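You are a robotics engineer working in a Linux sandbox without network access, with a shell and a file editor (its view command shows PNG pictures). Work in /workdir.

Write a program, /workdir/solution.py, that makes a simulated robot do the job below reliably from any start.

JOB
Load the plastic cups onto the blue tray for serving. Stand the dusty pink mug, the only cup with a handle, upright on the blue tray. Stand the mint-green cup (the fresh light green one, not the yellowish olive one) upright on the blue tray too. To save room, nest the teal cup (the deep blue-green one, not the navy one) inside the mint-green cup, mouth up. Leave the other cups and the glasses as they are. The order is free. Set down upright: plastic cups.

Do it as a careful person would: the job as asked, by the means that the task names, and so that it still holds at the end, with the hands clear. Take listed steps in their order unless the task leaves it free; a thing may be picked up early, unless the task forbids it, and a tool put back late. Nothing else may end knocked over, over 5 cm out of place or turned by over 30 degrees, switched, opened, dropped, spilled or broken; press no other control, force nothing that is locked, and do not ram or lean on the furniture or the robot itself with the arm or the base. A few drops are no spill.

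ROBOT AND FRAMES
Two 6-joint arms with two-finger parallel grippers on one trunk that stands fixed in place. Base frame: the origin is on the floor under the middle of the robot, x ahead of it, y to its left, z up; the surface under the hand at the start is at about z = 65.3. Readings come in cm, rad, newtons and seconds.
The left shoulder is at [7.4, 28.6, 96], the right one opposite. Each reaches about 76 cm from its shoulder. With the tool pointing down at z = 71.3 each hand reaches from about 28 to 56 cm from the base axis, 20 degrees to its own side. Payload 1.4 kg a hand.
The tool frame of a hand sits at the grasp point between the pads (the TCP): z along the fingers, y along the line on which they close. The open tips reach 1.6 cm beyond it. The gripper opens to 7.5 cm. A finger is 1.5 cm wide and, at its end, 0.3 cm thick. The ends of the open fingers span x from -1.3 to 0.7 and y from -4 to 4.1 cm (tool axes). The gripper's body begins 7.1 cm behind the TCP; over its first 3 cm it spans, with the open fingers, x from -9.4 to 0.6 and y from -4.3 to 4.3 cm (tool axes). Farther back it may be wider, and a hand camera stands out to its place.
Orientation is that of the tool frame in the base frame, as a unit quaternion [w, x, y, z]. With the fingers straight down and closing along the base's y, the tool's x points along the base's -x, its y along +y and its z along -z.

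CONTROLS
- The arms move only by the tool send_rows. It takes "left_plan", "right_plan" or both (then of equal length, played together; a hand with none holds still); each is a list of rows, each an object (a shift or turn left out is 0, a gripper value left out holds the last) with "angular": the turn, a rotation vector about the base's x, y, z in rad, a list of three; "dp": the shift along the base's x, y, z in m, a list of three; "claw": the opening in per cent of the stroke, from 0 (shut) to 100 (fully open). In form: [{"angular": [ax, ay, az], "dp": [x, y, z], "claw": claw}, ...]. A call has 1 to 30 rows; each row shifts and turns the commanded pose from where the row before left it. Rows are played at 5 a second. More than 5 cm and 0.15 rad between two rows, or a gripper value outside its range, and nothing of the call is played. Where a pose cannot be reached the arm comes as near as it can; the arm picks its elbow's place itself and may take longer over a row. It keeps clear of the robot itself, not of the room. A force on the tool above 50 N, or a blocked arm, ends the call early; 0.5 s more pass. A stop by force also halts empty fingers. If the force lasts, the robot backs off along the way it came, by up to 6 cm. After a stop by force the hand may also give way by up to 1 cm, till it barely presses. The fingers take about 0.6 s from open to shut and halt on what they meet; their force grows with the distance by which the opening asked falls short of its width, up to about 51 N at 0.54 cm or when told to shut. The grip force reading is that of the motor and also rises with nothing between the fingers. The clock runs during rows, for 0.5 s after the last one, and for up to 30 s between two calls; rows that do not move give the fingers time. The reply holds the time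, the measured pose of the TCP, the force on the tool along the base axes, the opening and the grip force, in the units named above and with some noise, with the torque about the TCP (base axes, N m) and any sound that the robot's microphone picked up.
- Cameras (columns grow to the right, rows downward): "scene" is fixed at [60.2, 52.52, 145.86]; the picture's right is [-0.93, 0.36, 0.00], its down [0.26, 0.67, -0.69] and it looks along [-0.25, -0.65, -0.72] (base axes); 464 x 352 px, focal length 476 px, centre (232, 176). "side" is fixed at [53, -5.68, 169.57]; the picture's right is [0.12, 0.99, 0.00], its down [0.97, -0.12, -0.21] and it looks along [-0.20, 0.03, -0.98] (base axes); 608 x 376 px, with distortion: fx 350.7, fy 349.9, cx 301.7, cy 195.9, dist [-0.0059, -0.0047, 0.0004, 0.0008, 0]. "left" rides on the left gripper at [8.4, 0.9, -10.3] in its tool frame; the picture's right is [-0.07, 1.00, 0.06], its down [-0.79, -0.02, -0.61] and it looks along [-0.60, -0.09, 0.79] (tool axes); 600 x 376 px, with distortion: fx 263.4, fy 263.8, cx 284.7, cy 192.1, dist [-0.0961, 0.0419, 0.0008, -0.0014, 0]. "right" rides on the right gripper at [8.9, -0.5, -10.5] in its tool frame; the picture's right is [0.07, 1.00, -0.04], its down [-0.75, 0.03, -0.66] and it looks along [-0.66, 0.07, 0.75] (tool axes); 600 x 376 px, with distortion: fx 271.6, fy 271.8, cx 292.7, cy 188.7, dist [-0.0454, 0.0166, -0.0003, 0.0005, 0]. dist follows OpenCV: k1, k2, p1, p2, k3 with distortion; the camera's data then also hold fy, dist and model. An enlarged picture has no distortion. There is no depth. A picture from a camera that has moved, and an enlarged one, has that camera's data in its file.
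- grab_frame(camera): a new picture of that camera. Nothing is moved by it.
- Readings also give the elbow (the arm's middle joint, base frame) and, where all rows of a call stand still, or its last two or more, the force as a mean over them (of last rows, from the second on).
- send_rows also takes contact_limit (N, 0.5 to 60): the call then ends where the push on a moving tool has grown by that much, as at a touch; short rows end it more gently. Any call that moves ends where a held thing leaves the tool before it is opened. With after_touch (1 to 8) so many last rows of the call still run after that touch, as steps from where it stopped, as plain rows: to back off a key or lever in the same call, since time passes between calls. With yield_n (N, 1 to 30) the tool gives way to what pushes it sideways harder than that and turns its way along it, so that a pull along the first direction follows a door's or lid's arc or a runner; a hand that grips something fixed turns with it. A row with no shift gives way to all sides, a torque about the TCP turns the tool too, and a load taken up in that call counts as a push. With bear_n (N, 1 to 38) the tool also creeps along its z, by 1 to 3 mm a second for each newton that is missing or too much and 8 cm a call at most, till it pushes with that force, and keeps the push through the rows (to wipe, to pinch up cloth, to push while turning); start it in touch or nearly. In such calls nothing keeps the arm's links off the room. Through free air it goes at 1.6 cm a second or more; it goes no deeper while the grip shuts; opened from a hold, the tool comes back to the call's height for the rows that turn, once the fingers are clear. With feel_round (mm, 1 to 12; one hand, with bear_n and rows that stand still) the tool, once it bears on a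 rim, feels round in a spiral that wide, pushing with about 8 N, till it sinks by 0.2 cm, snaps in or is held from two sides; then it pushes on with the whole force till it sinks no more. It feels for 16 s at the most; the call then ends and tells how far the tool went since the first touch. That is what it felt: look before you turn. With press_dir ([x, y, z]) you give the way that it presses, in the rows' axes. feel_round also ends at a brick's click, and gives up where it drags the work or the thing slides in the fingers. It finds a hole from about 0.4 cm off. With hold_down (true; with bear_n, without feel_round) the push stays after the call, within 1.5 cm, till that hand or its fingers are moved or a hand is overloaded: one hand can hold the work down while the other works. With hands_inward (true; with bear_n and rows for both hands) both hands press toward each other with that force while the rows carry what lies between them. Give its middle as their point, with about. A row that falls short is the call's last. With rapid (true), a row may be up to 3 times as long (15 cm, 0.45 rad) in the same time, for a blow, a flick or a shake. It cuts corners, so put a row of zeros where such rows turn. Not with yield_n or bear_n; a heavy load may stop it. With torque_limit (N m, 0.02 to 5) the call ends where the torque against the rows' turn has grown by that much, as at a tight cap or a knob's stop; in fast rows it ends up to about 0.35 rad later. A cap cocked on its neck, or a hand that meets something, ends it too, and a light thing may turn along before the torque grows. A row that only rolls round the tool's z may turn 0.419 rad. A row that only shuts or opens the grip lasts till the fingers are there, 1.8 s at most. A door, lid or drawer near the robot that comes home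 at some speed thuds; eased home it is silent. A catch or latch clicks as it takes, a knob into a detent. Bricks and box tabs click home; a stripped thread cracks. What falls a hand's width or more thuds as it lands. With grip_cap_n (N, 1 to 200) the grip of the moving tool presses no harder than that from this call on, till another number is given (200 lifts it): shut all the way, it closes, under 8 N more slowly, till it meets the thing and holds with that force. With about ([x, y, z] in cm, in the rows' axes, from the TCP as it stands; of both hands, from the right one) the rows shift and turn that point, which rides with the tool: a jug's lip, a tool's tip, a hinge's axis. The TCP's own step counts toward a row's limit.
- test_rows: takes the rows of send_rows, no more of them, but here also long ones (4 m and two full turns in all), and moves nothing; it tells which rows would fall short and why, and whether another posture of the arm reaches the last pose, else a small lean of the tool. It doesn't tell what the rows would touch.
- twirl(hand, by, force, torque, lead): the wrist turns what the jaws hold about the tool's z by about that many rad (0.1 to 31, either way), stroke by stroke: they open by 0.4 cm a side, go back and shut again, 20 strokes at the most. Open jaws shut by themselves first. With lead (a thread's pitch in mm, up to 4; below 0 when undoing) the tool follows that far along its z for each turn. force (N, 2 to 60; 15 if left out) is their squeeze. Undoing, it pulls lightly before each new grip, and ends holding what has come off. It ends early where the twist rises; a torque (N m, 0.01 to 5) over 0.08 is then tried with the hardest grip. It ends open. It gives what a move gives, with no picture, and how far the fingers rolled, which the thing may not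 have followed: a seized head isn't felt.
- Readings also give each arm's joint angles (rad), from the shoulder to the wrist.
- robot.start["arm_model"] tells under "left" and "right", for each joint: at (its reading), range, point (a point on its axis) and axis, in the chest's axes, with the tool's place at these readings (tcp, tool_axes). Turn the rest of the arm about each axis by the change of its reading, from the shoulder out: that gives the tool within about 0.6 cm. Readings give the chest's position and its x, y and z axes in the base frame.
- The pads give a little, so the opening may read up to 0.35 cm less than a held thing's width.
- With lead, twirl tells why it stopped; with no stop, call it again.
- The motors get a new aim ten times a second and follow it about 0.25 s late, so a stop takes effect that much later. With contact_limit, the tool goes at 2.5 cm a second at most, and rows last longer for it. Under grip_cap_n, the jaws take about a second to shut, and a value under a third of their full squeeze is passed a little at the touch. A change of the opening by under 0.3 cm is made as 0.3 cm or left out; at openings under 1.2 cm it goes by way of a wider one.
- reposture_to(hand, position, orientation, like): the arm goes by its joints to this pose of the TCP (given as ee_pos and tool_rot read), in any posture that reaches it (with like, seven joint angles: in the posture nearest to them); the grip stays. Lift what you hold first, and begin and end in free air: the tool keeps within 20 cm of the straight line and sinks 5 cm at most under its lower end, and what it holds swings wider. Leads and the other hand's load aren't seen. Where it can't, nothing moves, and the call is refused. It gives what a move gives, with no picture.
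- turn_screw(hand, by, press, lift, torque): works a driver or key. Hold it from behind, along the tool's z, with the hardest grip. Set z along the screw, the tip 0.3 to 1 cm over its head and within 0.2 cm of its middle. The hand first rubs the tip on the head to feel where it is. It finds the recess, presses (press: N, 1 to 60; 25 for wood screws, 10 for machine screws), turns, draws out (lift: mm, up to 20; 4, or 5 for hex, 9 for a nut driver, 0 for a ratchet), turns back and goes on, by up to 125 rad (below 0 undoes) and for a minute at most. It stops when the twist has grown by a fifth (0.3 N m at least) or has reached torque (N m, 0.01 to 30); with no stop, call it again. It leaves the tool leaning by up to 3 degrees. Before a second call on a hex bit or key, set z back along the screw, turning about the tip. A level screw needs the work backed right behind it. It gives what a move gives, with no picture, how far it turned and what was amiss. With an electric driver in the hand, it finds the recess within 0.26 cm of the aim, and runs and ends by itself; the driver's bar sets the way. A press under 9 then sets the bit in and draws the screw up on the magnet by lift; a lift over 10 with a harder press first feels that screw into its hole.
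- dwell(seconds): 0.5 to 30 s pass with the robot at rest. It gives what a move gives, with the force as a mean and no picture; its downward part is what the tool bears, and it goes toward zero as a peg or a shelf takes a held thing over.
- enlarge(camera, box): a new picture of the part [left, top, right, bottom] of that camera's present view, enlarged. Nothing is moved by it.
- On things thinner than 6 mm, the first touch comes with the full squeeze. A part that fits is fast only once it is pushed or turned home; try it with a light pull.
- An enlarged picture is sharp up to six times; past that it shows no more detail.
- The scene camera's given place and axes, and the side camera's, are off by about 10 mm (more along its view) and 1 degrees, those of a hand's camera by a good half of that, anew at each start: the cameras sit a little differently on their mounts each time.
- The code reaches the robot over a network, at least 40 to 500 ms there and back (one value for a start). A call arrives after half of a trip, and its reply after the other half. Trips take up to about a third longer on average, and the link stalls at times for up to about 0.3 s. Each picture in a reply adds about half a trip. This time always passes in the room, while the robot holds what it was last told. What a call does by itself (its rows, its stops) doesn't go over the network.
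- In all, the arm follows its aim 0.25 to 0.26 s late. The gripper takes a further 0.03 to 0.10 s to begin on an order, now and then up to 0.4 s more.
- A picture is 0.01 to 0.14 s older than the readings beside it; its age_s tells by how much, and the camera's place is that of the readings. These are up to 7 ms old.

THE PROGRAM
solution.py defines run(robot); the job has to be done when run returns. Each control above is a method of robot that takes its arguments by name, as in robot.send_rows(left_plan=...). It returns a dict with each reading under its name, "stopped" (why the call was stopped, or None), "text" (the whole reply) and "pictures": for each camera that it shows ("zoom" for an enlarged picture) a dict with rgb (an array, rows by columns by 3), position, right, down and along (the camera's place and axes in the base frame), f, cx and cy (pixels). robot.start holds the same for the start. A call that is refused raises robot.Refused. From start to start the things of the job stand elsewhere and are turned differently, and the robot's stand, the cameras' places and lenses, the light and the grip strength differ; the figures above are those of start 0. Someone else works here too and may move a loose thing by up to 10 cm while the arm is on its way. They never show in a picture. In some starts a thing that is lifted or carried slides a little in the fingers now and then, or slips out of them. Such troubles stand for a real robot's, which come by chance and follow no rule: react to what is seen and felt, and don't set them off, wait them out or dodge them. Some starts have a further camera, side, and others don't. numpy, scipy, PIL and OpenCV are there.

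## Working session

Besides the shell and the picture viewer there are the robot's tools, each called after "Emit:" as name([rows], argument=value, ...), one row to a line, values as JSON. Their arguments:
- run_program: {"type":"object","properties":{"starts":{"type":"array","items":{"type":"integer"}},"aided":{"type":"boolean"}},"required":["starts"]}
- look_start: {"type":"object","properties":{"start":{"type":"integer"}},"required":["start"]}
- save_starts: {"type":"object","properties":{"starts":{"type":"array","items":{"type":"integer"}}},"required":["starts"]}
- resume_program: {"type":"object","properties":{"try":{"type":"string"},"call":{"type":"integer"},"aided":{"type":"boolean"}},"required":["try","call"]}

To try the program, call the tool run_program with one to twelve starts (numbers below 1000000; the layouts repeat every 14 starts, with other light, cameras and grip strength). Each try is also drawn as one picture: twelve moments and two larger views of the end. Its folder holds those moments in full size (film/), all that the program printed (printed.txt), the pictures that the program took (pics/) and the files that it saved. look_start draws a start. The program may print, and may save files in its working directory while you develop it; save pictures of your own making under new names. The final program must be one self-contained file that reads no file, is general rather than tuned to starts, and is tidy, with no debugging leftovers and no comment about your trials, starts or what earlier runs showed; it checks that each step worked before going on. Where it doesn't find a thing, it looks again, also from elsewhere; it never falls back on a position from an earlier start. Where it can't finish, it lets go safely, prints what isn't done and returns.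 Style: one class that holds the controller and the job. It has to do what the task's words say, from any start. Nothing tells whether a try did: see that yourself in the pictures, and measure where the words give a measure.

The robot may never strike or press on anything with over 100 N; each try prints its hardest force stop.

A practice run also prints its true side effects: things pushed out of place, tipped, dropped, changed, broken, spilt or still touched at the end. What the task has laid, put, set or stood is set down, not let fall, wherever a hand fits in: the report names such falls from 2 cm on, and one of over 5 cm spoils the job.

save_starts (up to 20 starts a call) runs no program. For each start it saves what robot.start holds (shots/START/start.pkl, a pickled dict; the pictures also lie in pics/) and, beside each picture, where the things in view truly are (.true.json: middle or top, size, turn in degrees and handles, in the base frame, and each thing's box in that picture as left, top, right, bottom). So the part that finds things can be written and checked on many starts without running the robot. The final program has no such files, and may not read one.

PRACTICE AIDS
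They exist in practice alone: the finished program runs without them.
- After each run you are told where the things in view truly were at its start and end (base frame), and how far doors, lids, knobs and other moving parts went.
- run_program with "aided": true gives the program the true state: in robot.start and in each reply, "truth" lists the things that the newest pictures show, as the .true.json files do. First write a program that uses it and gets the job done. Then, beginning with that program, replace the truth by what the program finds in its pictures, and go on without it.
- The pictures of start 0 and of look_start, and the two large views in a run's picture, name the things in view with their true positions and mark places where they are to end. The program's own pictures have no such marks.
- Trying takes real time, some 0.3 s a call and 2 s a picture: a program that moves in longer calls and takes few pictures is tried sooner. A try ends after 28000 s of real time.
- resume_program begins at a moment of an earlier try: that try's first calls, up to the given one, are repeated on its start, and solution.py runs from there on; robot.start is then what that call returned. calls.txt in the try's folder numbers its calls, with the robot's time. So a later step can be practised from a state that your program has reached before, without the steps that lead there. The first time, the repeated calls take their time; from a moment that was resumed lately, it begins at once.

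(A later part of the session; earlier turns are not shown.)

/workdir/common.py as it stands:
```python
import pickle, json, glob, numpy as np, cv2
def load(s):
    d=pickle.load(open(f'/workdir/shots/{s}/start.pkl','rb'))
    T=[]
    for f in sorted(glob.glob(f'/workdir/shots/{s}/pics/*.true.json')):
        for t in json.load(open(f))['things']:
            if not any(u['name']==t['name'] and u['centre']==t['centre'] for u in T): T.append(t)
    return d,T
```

View /workdir/v/side.png

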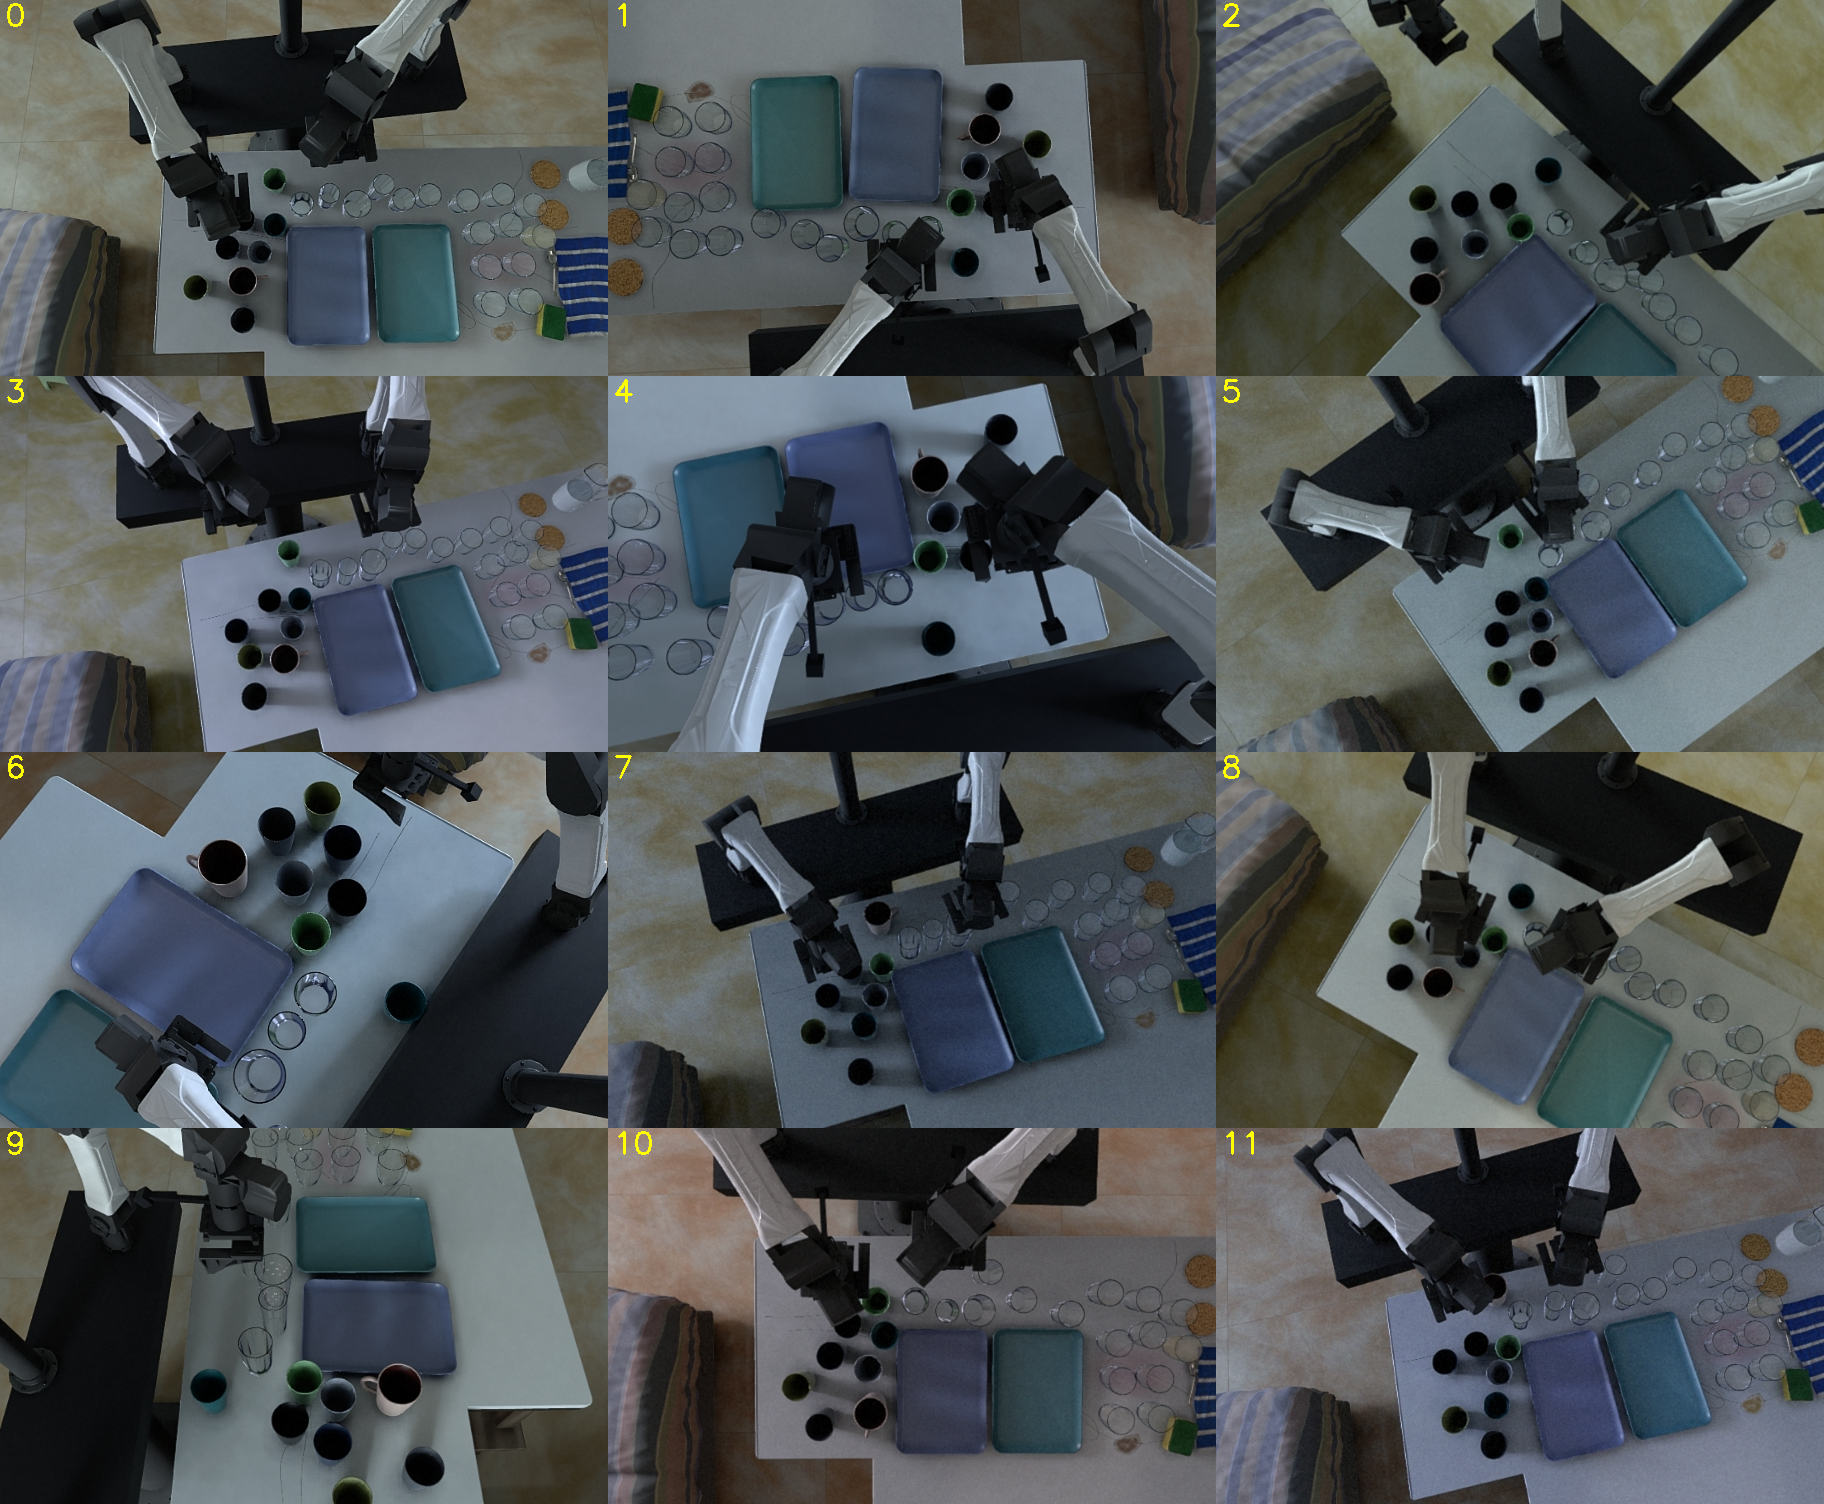

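View /workdir/v/scene.png

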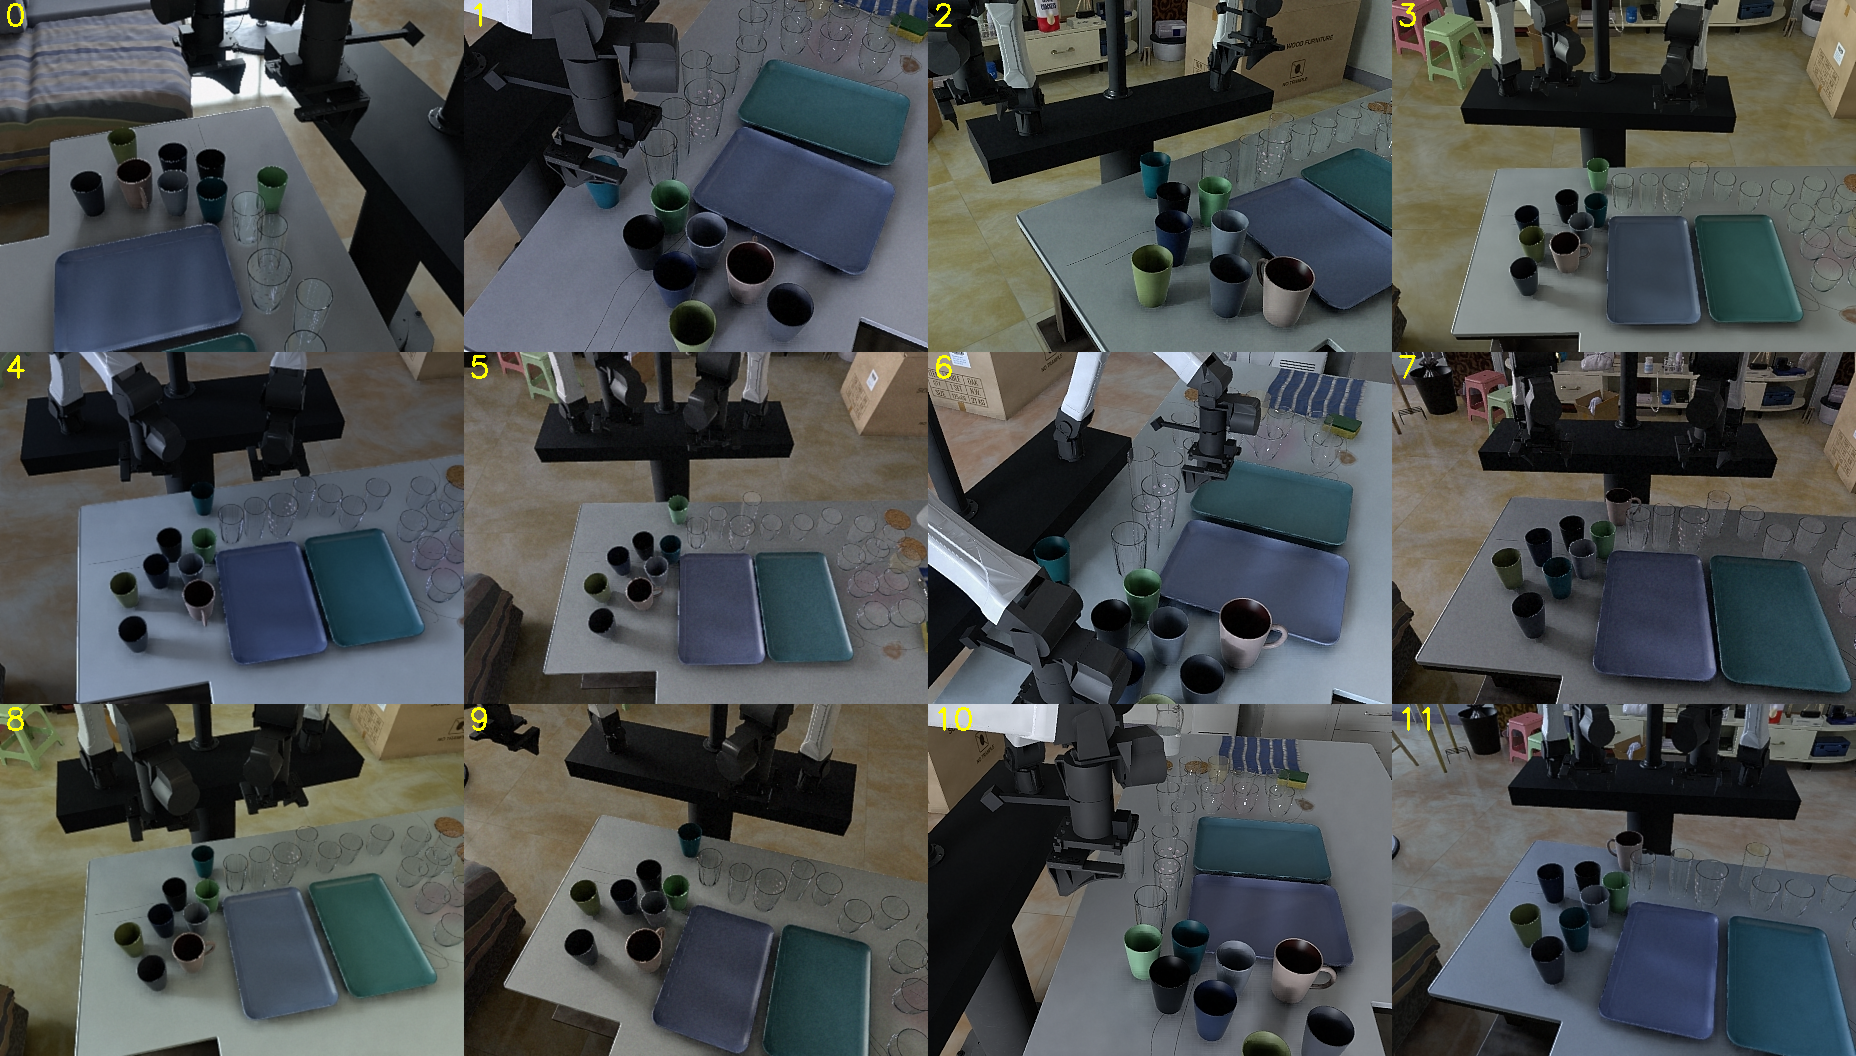

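```bash
cd /workdir; python3 -c "
from common import *
for cam in ['right']:
  ims=[]
  for s in range(9):
    d,T=load(s)
    im=d['pictures'][cam]['rgb'][...,::-1].copy()
    im=(255*(im/255.)**0.7).astype(np.uint8)
    cv2.putText(im,str(s),(5,25),0,1,(0,255,255),2);ims.append(im)
  n=3
  cv2.imwrite(f'v/{cam}.png',np.vstack([np.hstack(ims[i:i+n]) for i in range(0,9,n)]))
"
```

```text
(no output)
```

View /workdir/v/right.png

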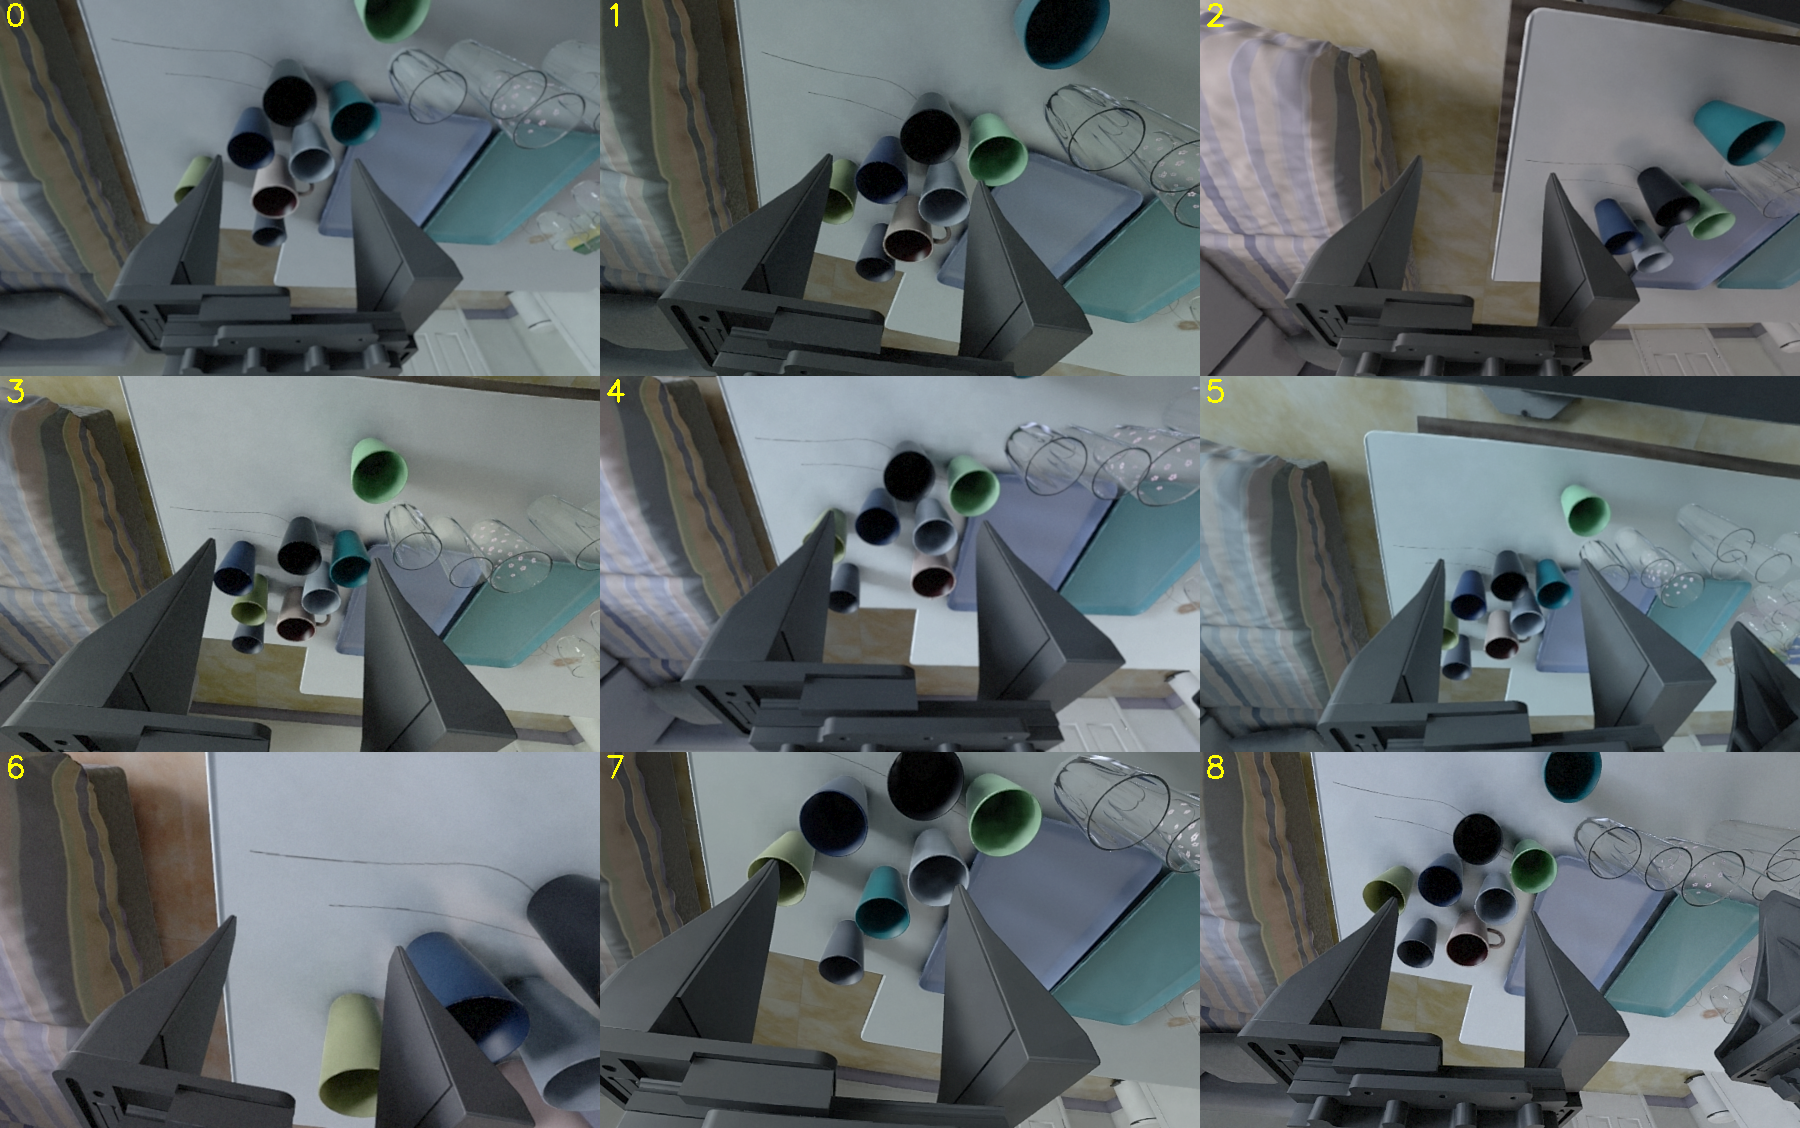

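```bash
cd /workdir; cat > solution.py <<'E'
import numpy as np, pickle, time
from scipy.spatial.transform import Rotation as Rot
def run(robot):
    log=[('start',robot.start)]
    def show(tag,r):
        log.append((tag,r))
        print(tag,r.get('time'),r.get('right_ee_pos'),r.get('right_tool_rot'),r.get('right_wrist_force'),r.get('right_gripper_width'),r.get('right_gripper_force'),r.get('stopped'),{k:v['rgb'].shape for k,v in r['pictures'].items()},round(time.time()-t0,1))
    t0=time.time()
    r=robot.send_rows(left_plan=[{'dp':[0,0.03,0]}]*9,right_plan=[{'dp':[0,-0.02,0.005]}]*9);show('move',r);print(r['text']);print(r.keys())
    for i in range(3):
        r=robot.send_rows(right_plan=[{'dp':[0,0,0]}]*2);show('still',r)
    for i in range(6):
        r=robot.send_rows(right_plan=[{'dp':[0.002,0,0]}]);show('x+2mm',r)
    for i in range(6):
        r=robot.send_rows(right_plan=[{'dp':[0,0,-0.002]}]);show('z-2mm',r)
    r=robot.test_rows(right_plan=[{'dp':[0.5,0,0]}]);print(r)
    r=robot.grab_frame(camera='scene');show('grab',r);print(r['text'],r.keys())
    r=robot.enlarge(camera='scene',box=[60,110,300,240]);show('zoom',r);print(r['text'],{k:v for k,v in r['pictures']['zoom'].items() if k!='rgb'})
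    r=robot.enlarge(camera='scene',box=[235,150,310,225]);show('zoom',r);print(r['text'],{k:v for k,v in r['pictures']['zoom'].items() if k!='rgb'})
    r=robot.enlarge(camera='side',box=[160,150,400,370]);show('zoom',r);print(r['text'],{k:v for k,v in r['pictures']['zoom'].items() if k!='rgb'})
    r=robot.enlarge(camera='right',box=[0,0,600,376]);show('zoom',r);print(r['text'],{k:v for k,v in r['pictures']['zoom'].items() if k!='rgb'})
    r=robot.send_rows(right_plan=[{'claw':0}]);show('shut',r)
    r=robot.enlarge(camera='right',box=[150,50,450,300]);show('zoom',r)
    r=robot.send_rows(right_plan=[{'claw':40}]);show('40',r)
    pickle.dump(log,open('log.pkl','wb'))
E
```

```text
(no output)
```

Emit:
run_program(starts=[0], aided=true)

```text
start 0: the program ran to its end; ended at 19 s after 25 calls; force stops 0; side effects: none; picture: runs/002_start0/film.png
truly, at the start (base frame, cm): mug middle [55.1, -18.7, 69.9], turned 94.0 degrees; tray middle [59.0, 2.5, 66.2], turned 84.0 degrees; mint plastic cup middle [28.6, -8.9, 69.7], turned -122.0 degrees; plastic cup middle [41.4, -10.2, 69.7], turned 132.0 degrees; plastic cup middle [38.9, -18.6, 69.7], turned -76.0 degrees; navy plastic cup middle [46.0, -23.5, 69.7], turned -116.0 degrees; pale grey plastic cup middle [48.2, -15.0, 69.7], turned 84.0 degrees; faceted glass middle [36.7, -2.2, 70.7], turned 43.0 degrees; slim glass middle [35.2, 5.4, 71.5], turned -17.0 degrees; floral glass middle [38.8, 12.6, 71.0], turned 24.0 degrees; plain highball glass middle [34.4, 20.3, 71.4], turned -26.0 degrees; olive plastic cup middle [55.4, -32.6, 69.7], turned -38.0 degrees; dark grey plastic cup middle [65.0, -21.0, 69.7], turned 87.0 degrees; short glass middle [38.5, 26.4, 69.3],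 turned 99.0 degrees; short glass middle [38.1, 33.9, 69.3], turned 115.0 degrees
truly, at the end (base frame, cm): mug middle [55.1, -18.7, 69.9], turned 94.0 degrees; tray middle [59.0, 2.5, 66.2], turned 84.0 degrees; mint plastic cup middle [28.6, -8.9, 69.7], turned -122.0 degrees; plastic cup middle [41.4, -10.2, 69.7], turned 132.0 degrees; navy plastic cup middle [46.0, -23.5, 69.7], turned -116.0 degrees; plain highball glass middle [34.4, 20.3, 71.4], turned -26.0 degrees; plastic cup middle [38.9, -18.6, 69.7], turned -76.0 degrees; short glass middle [38.1, 33.9, 69.3], turned 115.0 degrees; olive plastic cup middle [55.4, -32.6, 69.7], turned -38.0 degrees; short glass middle [38.5, 26.4, 69.3], turned 99.0 degrees; short glass middle [40.9, 44.2, 69.3], turned 102.0 degrees; pale grey plastic cup middle [48.2, -15.0, 69.7], turned 84.0 degrees; floral glass middle [38.8, 12.6, 71.0], turned 24.0 degrees; short glass middle [40.4, 54.5, 69.3], turned 99.0 degrees; slim glass middle [35.2, 5.4, 71.5], turned -17.0 degrees; dimpled glass middle [50.4, 46.5, 68.9], turned 99.0 degrees
oot_top_z': [65.3, 73.3]}, {'name': 'pale grey plastic cup', 'centre': [48.2, -15.0, 69.7], 'size': [6.5, 6.3, 8.8], 'yaw': 84.0, 'tilt': 0, 'foot_top_z': [65.3, 74.1]}, {'name': 'floral glass', 'centre': [38.8, 12.6, 71.0], 'size': [7.6, 7.4, 11.6], 'yaw': 24.0, 'tilt': 0, 'foot_top_z': [65.3, 76.8]}, {'name': 'short glass', 'centre': [40.4, 54.5, 69.3], 'size': [6.6, 6.4, 8.0], 'yaw': 99.0, 'tilt': 0, 'foot_top_z': [65.3, 73.3]}, {'name': 'slim glass', 'centre': [35.2, 5.4, 71.5], 'size': [5.5, 5.4, 12.6], 'yaw': -17.0, 'tilt': 0, 'foot_top_z': [65.3, 77.8]}, {'name': 'dimpled glass', 'centre': [50.4, 46.5, 68.9], 'size': [6.9, 6.8, 7.4], 'yaw': 99.0, 'tilt': 0, 'foot_top_z':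 [65.3, 72.6]}], 'pictures': {}}
grab None None None None None None None {'scene': (352, 464, 3)} 10.5
taken dict_keys(['stopped', 'text', 'taken', 'truth', 'pictures'])
zoom None None None None None None None {'zoom': (352, 464, 3)} 10.8
1.93 times; it has an f, cx and cy of its own {'position': array([ 60.2 ,  52.52, 145.86]), 'right': array([-0.9322,  0.362 ,  0.    ]), 'down': array([ 0.2611,  0.6724, -0.6926]), 'along': array([-0.2507, -0.6456, -0.7213]), 'f': 921.2, 'cx': 332.5, 'cy': 177.9, 'age_s': 0.12}
zoom None None None None None None None {'zoom': (352, 464, 3)} 11.1
4.69 times; it has an f, cx and cy of its own {'position': array([ 60.2 ,  52.52, 145.86]), 'right': array([-0.9322,  0.362 ,  0.    ]), 'down': array([ 0.2611,  0.6724, -0.6926]), 'along': array([-0.2507, -0.6456, -0.7213]), 'f': 2236.3, 'cx': 41.9, 'cy': 122.0, 'age_s': 0.11}
zoom None None None None None None None {'zoom': (378, 608, 3)} 11.5
1.71 times; it has an f, cx and cy of its own {'position': array([ 53.  ,  -5.68, 169.57]), 'right': array([0.124 , 0.9923, 0.    ]), 'down': array([ 0.971 , -0.1214, -0.2061]), 'along': array([-0.2045,  0.0256, -0.9785]), 'f': 598.8, 'cx': 341.4, 'cy': 78.6, 'age_s': 0.094}
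zoom None None None None None None None {'zoom': (377, 600, 3)} 11.8
0.97 times; it has an f, cx and cy of its own {'position': array([ 26.26, -38.5 , 107.21]), 'right': array([-0.0696,  0.9971,  0.0329]), 'down': array([0.7469, 0.0302, 0.6643]), 'along': array([ 0.6613,  0.0709, -0.7467]), 'f': 263.3, 'cx': 293.0, 'cy': 188.7, 'age_s': 0.107}
shut 17.6 [35.23, -37.95, 96.81] [0.003, 0.0, 1.0, 0.0] [0.3, -0.1, 1.4] 0.0 36.0 None {} 12.6
zoom None None None None None None None {'zoom': (377, 600, 3)} 12.9
40 18.8 [35.23, -37.96, 96.81] [0.003, 0.0, 1.0, 0.0] [0.0, -0.7, 1.8] 3.01 0.0 None {} 13.5
```

```bash
cd /workdir; ls runs/* runs/002_start0/pics; cut -c1-420 runs/002_start0/printed.txt | head -42; cat runs/002_start0/calls.txt | cut -c1-150 | head -30
```

```text
runs/002_start0:
calls.txt
film
film.png
log.pkl
pics
printed.txt
solution.py

runs/002_start0/pics:
000_left.json
000_left.png
000_right.json
000_right.png
000_scene.json
000_scene.png
000_side.json
000_side.png
020_scene.json
020_scene.png
021_zoom.json
021_zoom.png
022_zoom.json
022_zoom.png
023_zoom.json
023_zoom.png
024_zoom.json
024_zoom.png
026_zoom.json
026_zoom.png
move 2.4 [33.89, -37.86, 97.74] [0.001, 0.002, 1.0, -0.003] [-5.3, 1.3, -2.0] 7.51 0.0 None {} 1.4
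time: 2.4
left_ee_pos: [26.6, 33.04, 100.5]
left_tool_rot: [-0.002, 0.0, 1.0, 0.001]
left_wrist_force: [1.0, -0.7, -0.5]
left_wrist_torque: [0.05, -0.02, 0.03]
left_gripper_width: 7.51
left_gripper_force: 0.0
left_joint angles: [-0.12, -0.072, 0.0, 1.796, 1.419, 1.573, -0.12]
left_elbow: [6.11, 29.99, 122.3]
right_ee_pos: [33.89, -37.86, 97.74]
right_tool_rot: [0.001, 0.002, 1.0, -0.003]
right_wrist_force: [-5.3, 1.3, -2.0]
right_wrist_torque: [-0.07, -0.05, -0.09]
right_gripper_width: 7.51
right_gripper_force: 0.0
right_joint angles: [-0.236, 0.227, 0.0, 1.581, 1.33, 1.576, -0.232]
right_elbow: [13.7, -31.88, 121.71]
left joints allow a turn about the tool's z of: [2.094, -2.269]
right joints allow a turn about the tool's z of: [2.443, -1.92]
chest position: [-0.0, -0.0, 96.0]
chest axes: [[1.0, 0.0, 0.0], [0.0, 1.0, 0.0], [0.0, 0.0, 1.0]]
dict_keys(['stopped', 'text', 'time', 'left_ee_pos', 'left_tool_rot', 'left_wrist_force', 'left_wrist_torque', 'left_gripper_width', 'left_gripper_force', 'left_joint angles', 'left_elbow', 'right_ee_pos', 'right_tool_rot', 'right_wrist_force', 'right_wrist_torque', 'right_gripper_width', 'right_gripper_force', 'right_joint angles', 'right_elbow', "left joints allow a turn about the tool's z of", "right joints allow 
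still 3.4 [33.93, -37.89, 97.71] [0.0, 0.001, 1.0, -0.003] [-4.4, 2.4, -1.8] 7.51 0.1 None {} 2.0
still 4.5 [33.93, -37.89, 97.71] [0.0, 0.001, 1.0, -0.003] [-4.2, 1.5, -2.2] 7.51 0.0 None {} 2.5
still 5.5 [33.93, -37.89, 97.71] [0.0, 0.001, 1.0, -0.003] [-3.4, 1.2, -2.1] 7.51 0.0 None {} 3.2
x+2mm 6.3 [34.08, -37.89, 97.67] [-0.001, 0.001, 1.0, -0.003] [-3.5, 0.1, -0.2] 7.51 0.0 None {} 3.9
x+2mm 7.1 [34.29, -37.91, 97.73] [-0.001, 0.001, 1.0, -0.003] [-4.2, 0.8, -1.8] 7.51 0.1 None {} 4.5
x+2mm 8.0 [34.45, -38.0, 97.73] [0.0, 0.001, 1.0, -0.003] [-4.1, 1.2, -0.4] 7.51 0.0 None {} 5.0
x+2mm 8.8 [34.67, -37.97, 97.74] [-0.001, 0.0, 1.0, -0.002] [-5.7, 1.2, -2.0] 7.51 0.1 None {} 5.6
x+2mm 9.6 [34.82, -38.02, 97.77] [-0.001, 0.0, 1.0, -0.002] [-6.2, 1.2, -3.3] 7.51 0.1 None {} 6.1
x+2mm 10.4 [34.97, -37.99, 97.73] [-0.001, -0.001, 1.0, -0.002] [-4.4, -0.1, -1.4] 7.51 0.0 None {} 6.7
z-2mm 11.3 [34.98, -38.01, 97.72] [0.0, 0.0, 1.0, -0.003] [-2.7, 0.8, -2.2] 7.51 0.0 None {} 7.2
z-2mm 12.1 [35.09, -38.03, 97.69] [0.002, 0.0, 1.0, -0.003] [-1.5, 0.8, 1.7] 7.51 0.1 None {} 7.8
z-2mm 12.9 [35.16, -38.06, 97.54] [0.004, 0.0, 1.0, -0.003] [-1.3, -0.1, 2.0] 7.51 0.1 None {} 8.3
z-2mm 13.7 [35.18, -38.07, 97.27] [0.002, 0.0, 1.0, -0.003] [-0.3, -0.4, 1.6] 7.51 0.1 None {} 8.8
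z-2mm 14.6 [35.15, -38.04, 97.01] [0.001, 0.0, 1.0, -0.003] [0.1, 0.5, 0.9] 7.51 0.0 None {} 9.4
z-2mm 15.4 [35.17, -38.06, 96.82] [0.002, 0.0, 1.0, -0.003] [2.0, -0.7, 2.6] 7.51 0.0 None {} 10.0
{'stopped': None, 'text': 'right hand would fall short: row 1 (row 1: joint 4 at its end (1 is at the shoulder); short by 39.7 cm and 0.0 rad; no clear posture reaches the last pose from here)', 'right hand would fall short': 'row 1 (row 1: joint 4 at its end (1 is at the shoulder); short by 39.7 cm and 0.0 rad; no clear posture reaches the last pose from here)', 'truth': [{'name': 'mug', 'centre': [55.1, -18.7, 69.9
grab None None None None None None None {'scene': (352, 464, 3)} 10.5
taken dict_keys(['stopped', 'text', 'taken', 'truth', 'pictures'])
zoom None None None None None None None {'zoom': (352, 464, 3)} 10.8
1 2.4 s send_rows
2 3.4 s send_rows
3 4.5 s send_rows
4 5.5 s send_rows
5 6.3 s send_rows
6 7.1 s send_rows
7 8.0 s send_rows
8 8.8 s send_rows
9 9.6 s send_rows
10 10.4 s send_rows
11 11.3 s send_rows
12 12.1 s send_rows
13 12.9 s send_rows
14 13.7 s send_rows
15 14.6 s send_rows
16 15.4 s send_rows
17 15.5 s test_rows
18 15.6 s grab_frame
19 15.8 s enlarge
20 16.0 s enlarge
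21 16.2 s enlarge
22 16.4 s enlarge
23 17.6 s send_rows
24 17.8 s enlarge
25 18.8 s send_rows
```

```bash
cd /workdir; cat >> common.py <<'E'
def montage(ims,n,path,w=None,gamma=0.75,labels=None):
    out=[]
    H=max(i.shape[0] for i in ims);W=max(i.shape[1] for i in ims)
    for k,im in enumerate(ims):
        c=np.zeros((H,W,3),np.uint8);c[:im.shape[0],:im.shape[1]]=(255*(im/255.)**gamma).astype(np.uint8)[...,::-1]
        if w: c=cv2.resize(c,(w,int(H*w/W)),interpolation=cv2.INTER_AREA)
        cv2.putText(c,str(labels[k] if labels else k),(3,16),0,.55,(0,255,255),1);out.append(c)
    while len(out)%n: out.append(out[0]*0)
    cv2.imwrite(path,np.vstack([np.hstack(out[i:i+n]) for i in range(0,len(out),n)]))
def rd(f): return cv2.imread(f)[...,::-1].copy()
E
python3 -c "
from common import *
montage([rd(f) for f in sorted(glob.glob('runs/002_start0/pics/02*.png'))],3,'v/a.png',gamma=.7)"
```

```text
(no output)
```

View /workdir/v/a.png

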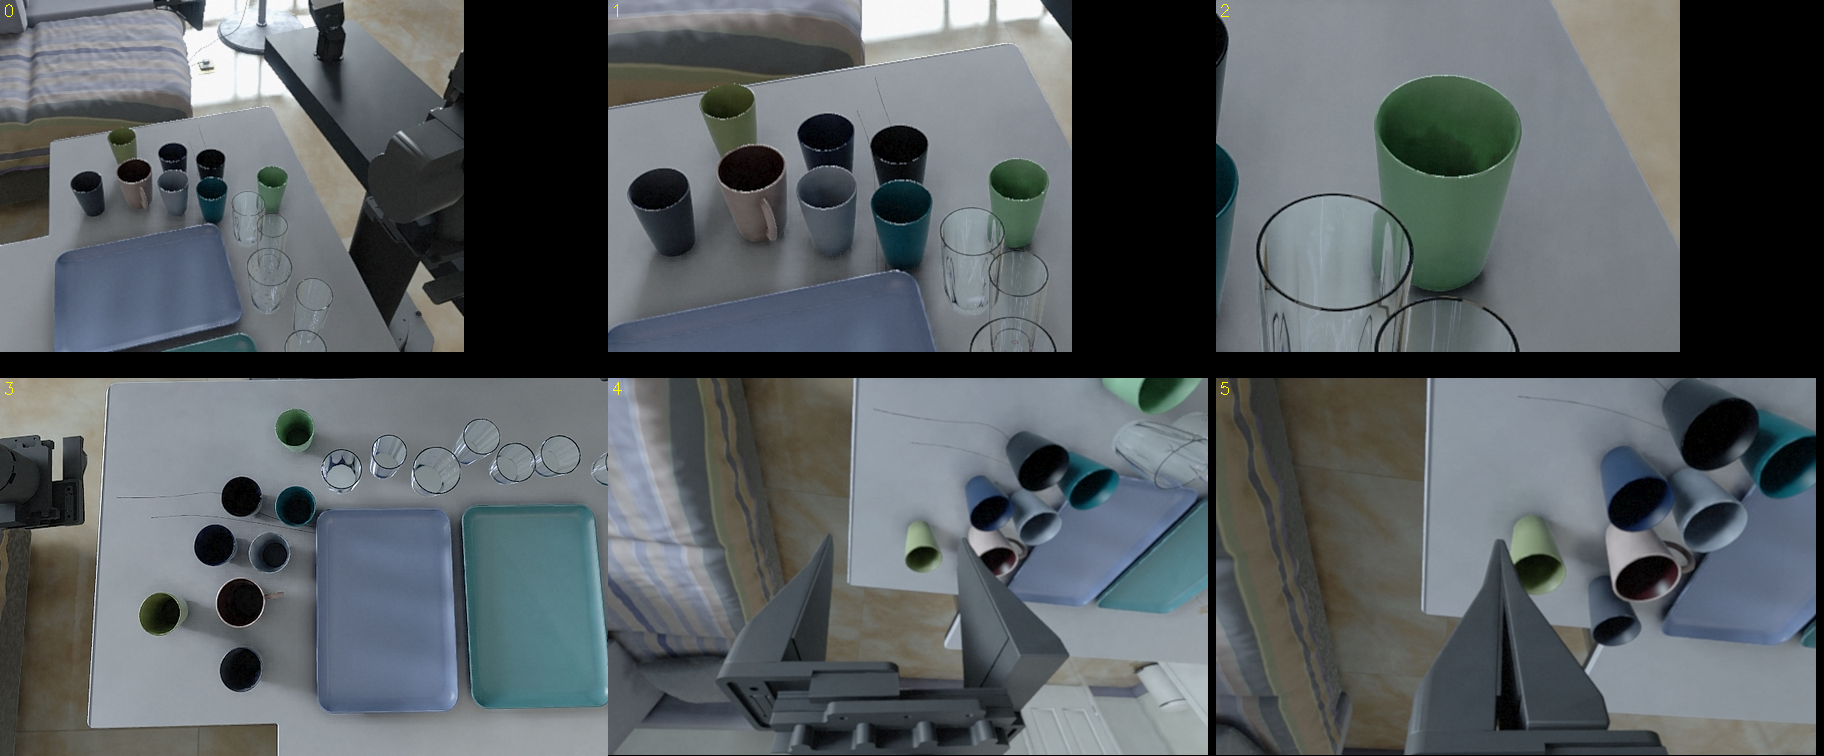

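```bash
cd /workdir; cat > kin.py <<'E'
import numpy as np
from scipy.spatial.transform import Rotation as Rot
def rot(axis, angle):
    return Rot.from_rotvec(np.asarray(axis, float) * angle).as_matrix()
EX, EY, EZ = np.eye(3)
def rx(a):
    c, s = np.cos(a), np.sin(a); return np.array([[1, 0, 0], [0, c, -s], [0, s, c]])
def ry(a):
    c, s = np.cos(a), np.sin(a); return np.array([[c, 0, s], [0, 1, 0], [-s, 0, c]])
def rz(a):
    c, s = np.cos(a), np.sin(a); return np.array([[c, -s, 0], [s, c, 0], [0, 0, 1]])
class Arm:
    """Closed-form kinematics; angles are (base, shoulder, elbow, wrist pitch, wrist yaw, roll)."""
    def __init__(self, model, chest):
        pts = np.array(model["point"], float); axes = np.array(model["axis"], float)
        at = model["at"]; tool = np.array(model["tool_axes"], float).T
        self.origin = np.array([pts[0, 0], pts[0, 1], pts[1, 2]]) + chest
        self.lead = np.linalg.norm(pts[1, :2] - pts[0, :2])
        self.upper = np.linalg.norm(pts[3] - pts[1])
        fore = pts[4] - pts[3]
        self.fore = np.linalg.norm(fore)
        out = np.cross(axes[1], EZ)
        self.crank = np.arctan2(fore @ out, fore[2]) - at[1] - at[3]
        wrist = pts[5] + axes[5] * ((pts[6] - pts[5]) @ axes[5])
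        self.neck = np.linalg.norm(wrist - pts[4])
        self.wrist_in_tool = tool.T @ (wrist - model["tcp"])
        self.range = np.array(model["range"], float)[[0, 1, 3, 4, 5, 6]]
        self.range[0] = [-2.5, 2.5]
        self.range[4] -= np.pi / 2
    def forward(self, q):
        a, b, c = q[1], q[1] + q[2] + self.crank, q[1] + q[2] + q[3]
        lengths = np.array([self.upper, self.fore, self.neck])
        wrist = np.array([self.lead + lengths @ np.sin([a, b, c]), 0, lengths @ np.cos([a, b, c])])
        R = rz(q[0]) @ ry(c) @ rx(q[4]) @ rz(q[5])
        return self.origin + rz(q[0]) @ wrist - R @ self.wrist_in_tool, R
    def inverse(self, p, R):
        w = p + R @ self.wrist_in_tool - self.origin
        base = np.arctan2(w[1], w[0])
        M = rz(-base) @ R
        pitch = np.arctan2(M[0, 2], M[2, 2]) % (2 * np.pi)
        yaw = -np.arcsin(np.clip(M[1, 2], -1, 1))
        roll = np.arctan2(M[1, 0], M[1, 1])
        u = np.hypot(w[0], w[1]) - self.lead - self.neck * np.sin(pitch)
        v = w[2] - self.neck * np.cos(pitch)
        cos = (u * u + v * v - self.upper ** 2 - self.fore ** 2) / (2 * self.upper * self.fore)
        if abs(cos) > 1: return None
        bend = np.arccos(cos)
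        sh = np.arctan2(u, v) - np.arctan2(self.fore * np.sin(bend), self.upper + self.fore * cos)
        el = bend - self.crank
        return np.array([base, sh, el, pitch - sh - el, yaw, roll])
    def margin(self, p, R):
        q = self.inverse(p, R)
        if q is None: return -1.0
        return min(np.min(q - self.range[:, 0]), np.min(self.range[:, 1] - q), (q[2] + self.crank - 0.2))
def tool(heading, tilt, lean=0):
    return rz(heading) @ rx(lean) @ ry(np.pi - tilt)
E
python3 -c "
from common import *
from kin import *
np.set_printoptions(precision=3,suppress=True)
for s in [0,2,6]:
  d,T=load(s)
  for h in ['left','right']:
    a=Arm(d['arm_model'][h],np.array(d['chest position']))
    R=Rot.from_quat(np.roll(d[h+'_tool_rot'],-1)).as_matrix();p=np.array(d[h+'_ee_pos'])
    q=a.inverse(p,R);print(q,d[h+'_joint angles'],a.forward(q)[0]-p,a.wrist_in_tool,round(a.neck,2),round(a.crank,3))
for s in range(20):
  d,T=load(s);o=[]
  for h in ['left','right']:
    R=Rot.from_quat(np.roll(d[h+'_tool_rot'],-1)).as_matrix();p=np.array(d[h+'_ee_pos']);c=d['pictures'][h]
    o+=[np.round(R.T@(c['position']-p),1),np.round(R.T@c['along'],2),c['f']]
  print(*o,d['pictures']['scene']['f'])
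"
```

```text
[-0.765  0.291  1.39   1.456  0.009 -0.761] [0.764, 0.291, 0.0, 1.389, 1.457, 1.562, 0.763] [ 0. -0.  0.] [ -4.401   0.001 -16.632] 7.4 -0.24
[ 0.3    0.274  1.705  1.164 -0.007  0.302] [0.302, 0.274, 0.0, 1.705, 1.164, 1.566, 0.302] [0. 0. 0.] [ -4.399  -0.003 -16.621] 7.4 -0.24
[-0.436  0.098  1.583  1.474  0.004 -0.432] [0.436, 0.099, 0.0, 1.581, 1.475, 1.566, 0.433] [0. 0. 0.] [ -4.399  -0.004 -16.63 ] 7.4 -0.24
[-0.536  0.091  1.597  1.45   0.014 -0.536] [-0.536, 0.091, 0.0, 1.597, 1.45, 1.585, -0.536] [0. 0. 0.] [ -4.399  -0.004 -16.629] 7.4 -0.24
[0.005 0.466 1.629 1.057 0.006 0.005] [-0.005, 0.466, 0.0, 1.628, 1.058, 1.566, -0.005] [0. 0. 0.] [ -4.407   0.004 -16.629] 7.4 -0.24
[-0.007  0.464  1.626  1.046 -0.    -0.005] [-0.007, 0.464, 0.0, 1.625, 1.047, 1.571, -0.005] [0. 0. 0.] [ -4.399  -0.    -16.626] 7.4 -0.24
[  8.3   0.8 -10.1] [-0.6  -0.09  0.79] 263.4 [  8.9  -0.5 -10.4] [-0.66  0.07  0.75] 271.6 476.5
[  8.3   0.7 -10.2] [-0.64 -0.09  0.77] 303.8 [ 8.  -0.7 -9.8] [-0.62  0.06  0.79] 280.5 483.6
[ 8.3  0.5 -9.9] [-0.59 -0.13  0.8 ] 259.1 [  8.6  -0.5 -10.2] [-0.66  0.12  0.74] 258.9 459.6
[  8.4   0.9 -10. ] [-0.62 -0.04  0.78] 260.2 [  8.4  -0.7 -10. ] [-0.62  0.05  0.79] 274.7 453.0
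[  7.9   0.7 -10.1] [-0.66 -0.13  0.74] 290.3 [  8.1  -1.2 -10.1] [-0.67  0.07  0.74] 260.0 483.6
[ 7.6  0.2 -9.9] [-0.61 -0.01  0.79] 238.7 [  8.3  -1.3 -10.3] [-0.54  0.08  0.84] 269.8 307.4
[  8.5   1.2 -10.1] [-0.6   0.01  0.8 ] 261.8 [  8.1  -0.9 -10.4] [-0.59  0.01  0.81] 304.8 483.6
[ 8.2  1.2 -9.9] [-0.56 -0.09  0.82] 320.0 [  8.2  -1.1 -10.1] [-0.65  0.09  0.75] 299.1 356.6
[ 7.6  0.8 -9.8] [-0.55 -0.08  0.83] 289.0 [  8.   -0.1 -10.1] [-0.61  0.11  0.78] 249.0 347.0
[  8.4   0.3 -10. ] [-0.62 -0.02  0.78] 264.5 [ 8.2 -0.4 -9.9] [-0.64  0.06  0.77] 263.3 363.6
[  7.8   1.1 -10. ] [-0.65 -0.02  0.76] 303.5 [  8.4  -0.7 -10.1] [-0.66  0.13  0.74] 258.5 442.2
[ 8.1  1.2 -9.7] [-0.61 -0.07  0.79] 275.1 [  8.8  -0.3 -10.2] [-0.63  0.06  0.78] 269.2 362.3
[  7.9   0.3 -10.1] [-0.64  0.    0.77] 291.4 [  7.9  -1.  -10.2] [-0.65  0.13  0.75] 288.9 437.3
[ 8.   0.3 -9.9] [-0.6  -0.09  0.8 ] 264.4 [  8.6  -1.  -10.1] [-0.64  0.02  0.77] 268.3 414.1
[  8.4   1.1 -10. ] [-0.6  -0.06  0.8 ] 249.0 [  8.1  -1.3 -10.2] [-0.67  0.11  0.73] 288.1 339.0
[ 7.8  1.  -9.9] [-0.66 -0.03  0.75] 238.4 [  8.2  -0.5 -10.1] [-0.64  0.07  0.77] 302.8 483.6
[  8.1   0.3 -10. ] [-0.56 -0.02  0.83] 271.2 [  8.7  -1.4 -10.4] [-0.55  0.01  0.83] 287.6 483.6
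[ 7.6  1.  -9.7] [-0.59 -0.02  0.8 ] 268.7 [  7.9  -0.4 -10.2] [-0.59  0.06  0.8 ] 285.5 313.3
[ 7.6  0.4 -9.9] [-0.57 -0.12  0.81] 295.0 [  7.8  -0.8 -10. ] [-0.66  0.03  0.75] 304.9 483.6
[  8.1   0.2 -10.1] [-0.6  -0.06  0.79] 300.7 [  7.9  -1.2 -10. ] [-0.65  0.04  0.76] 313.8 311.0
```

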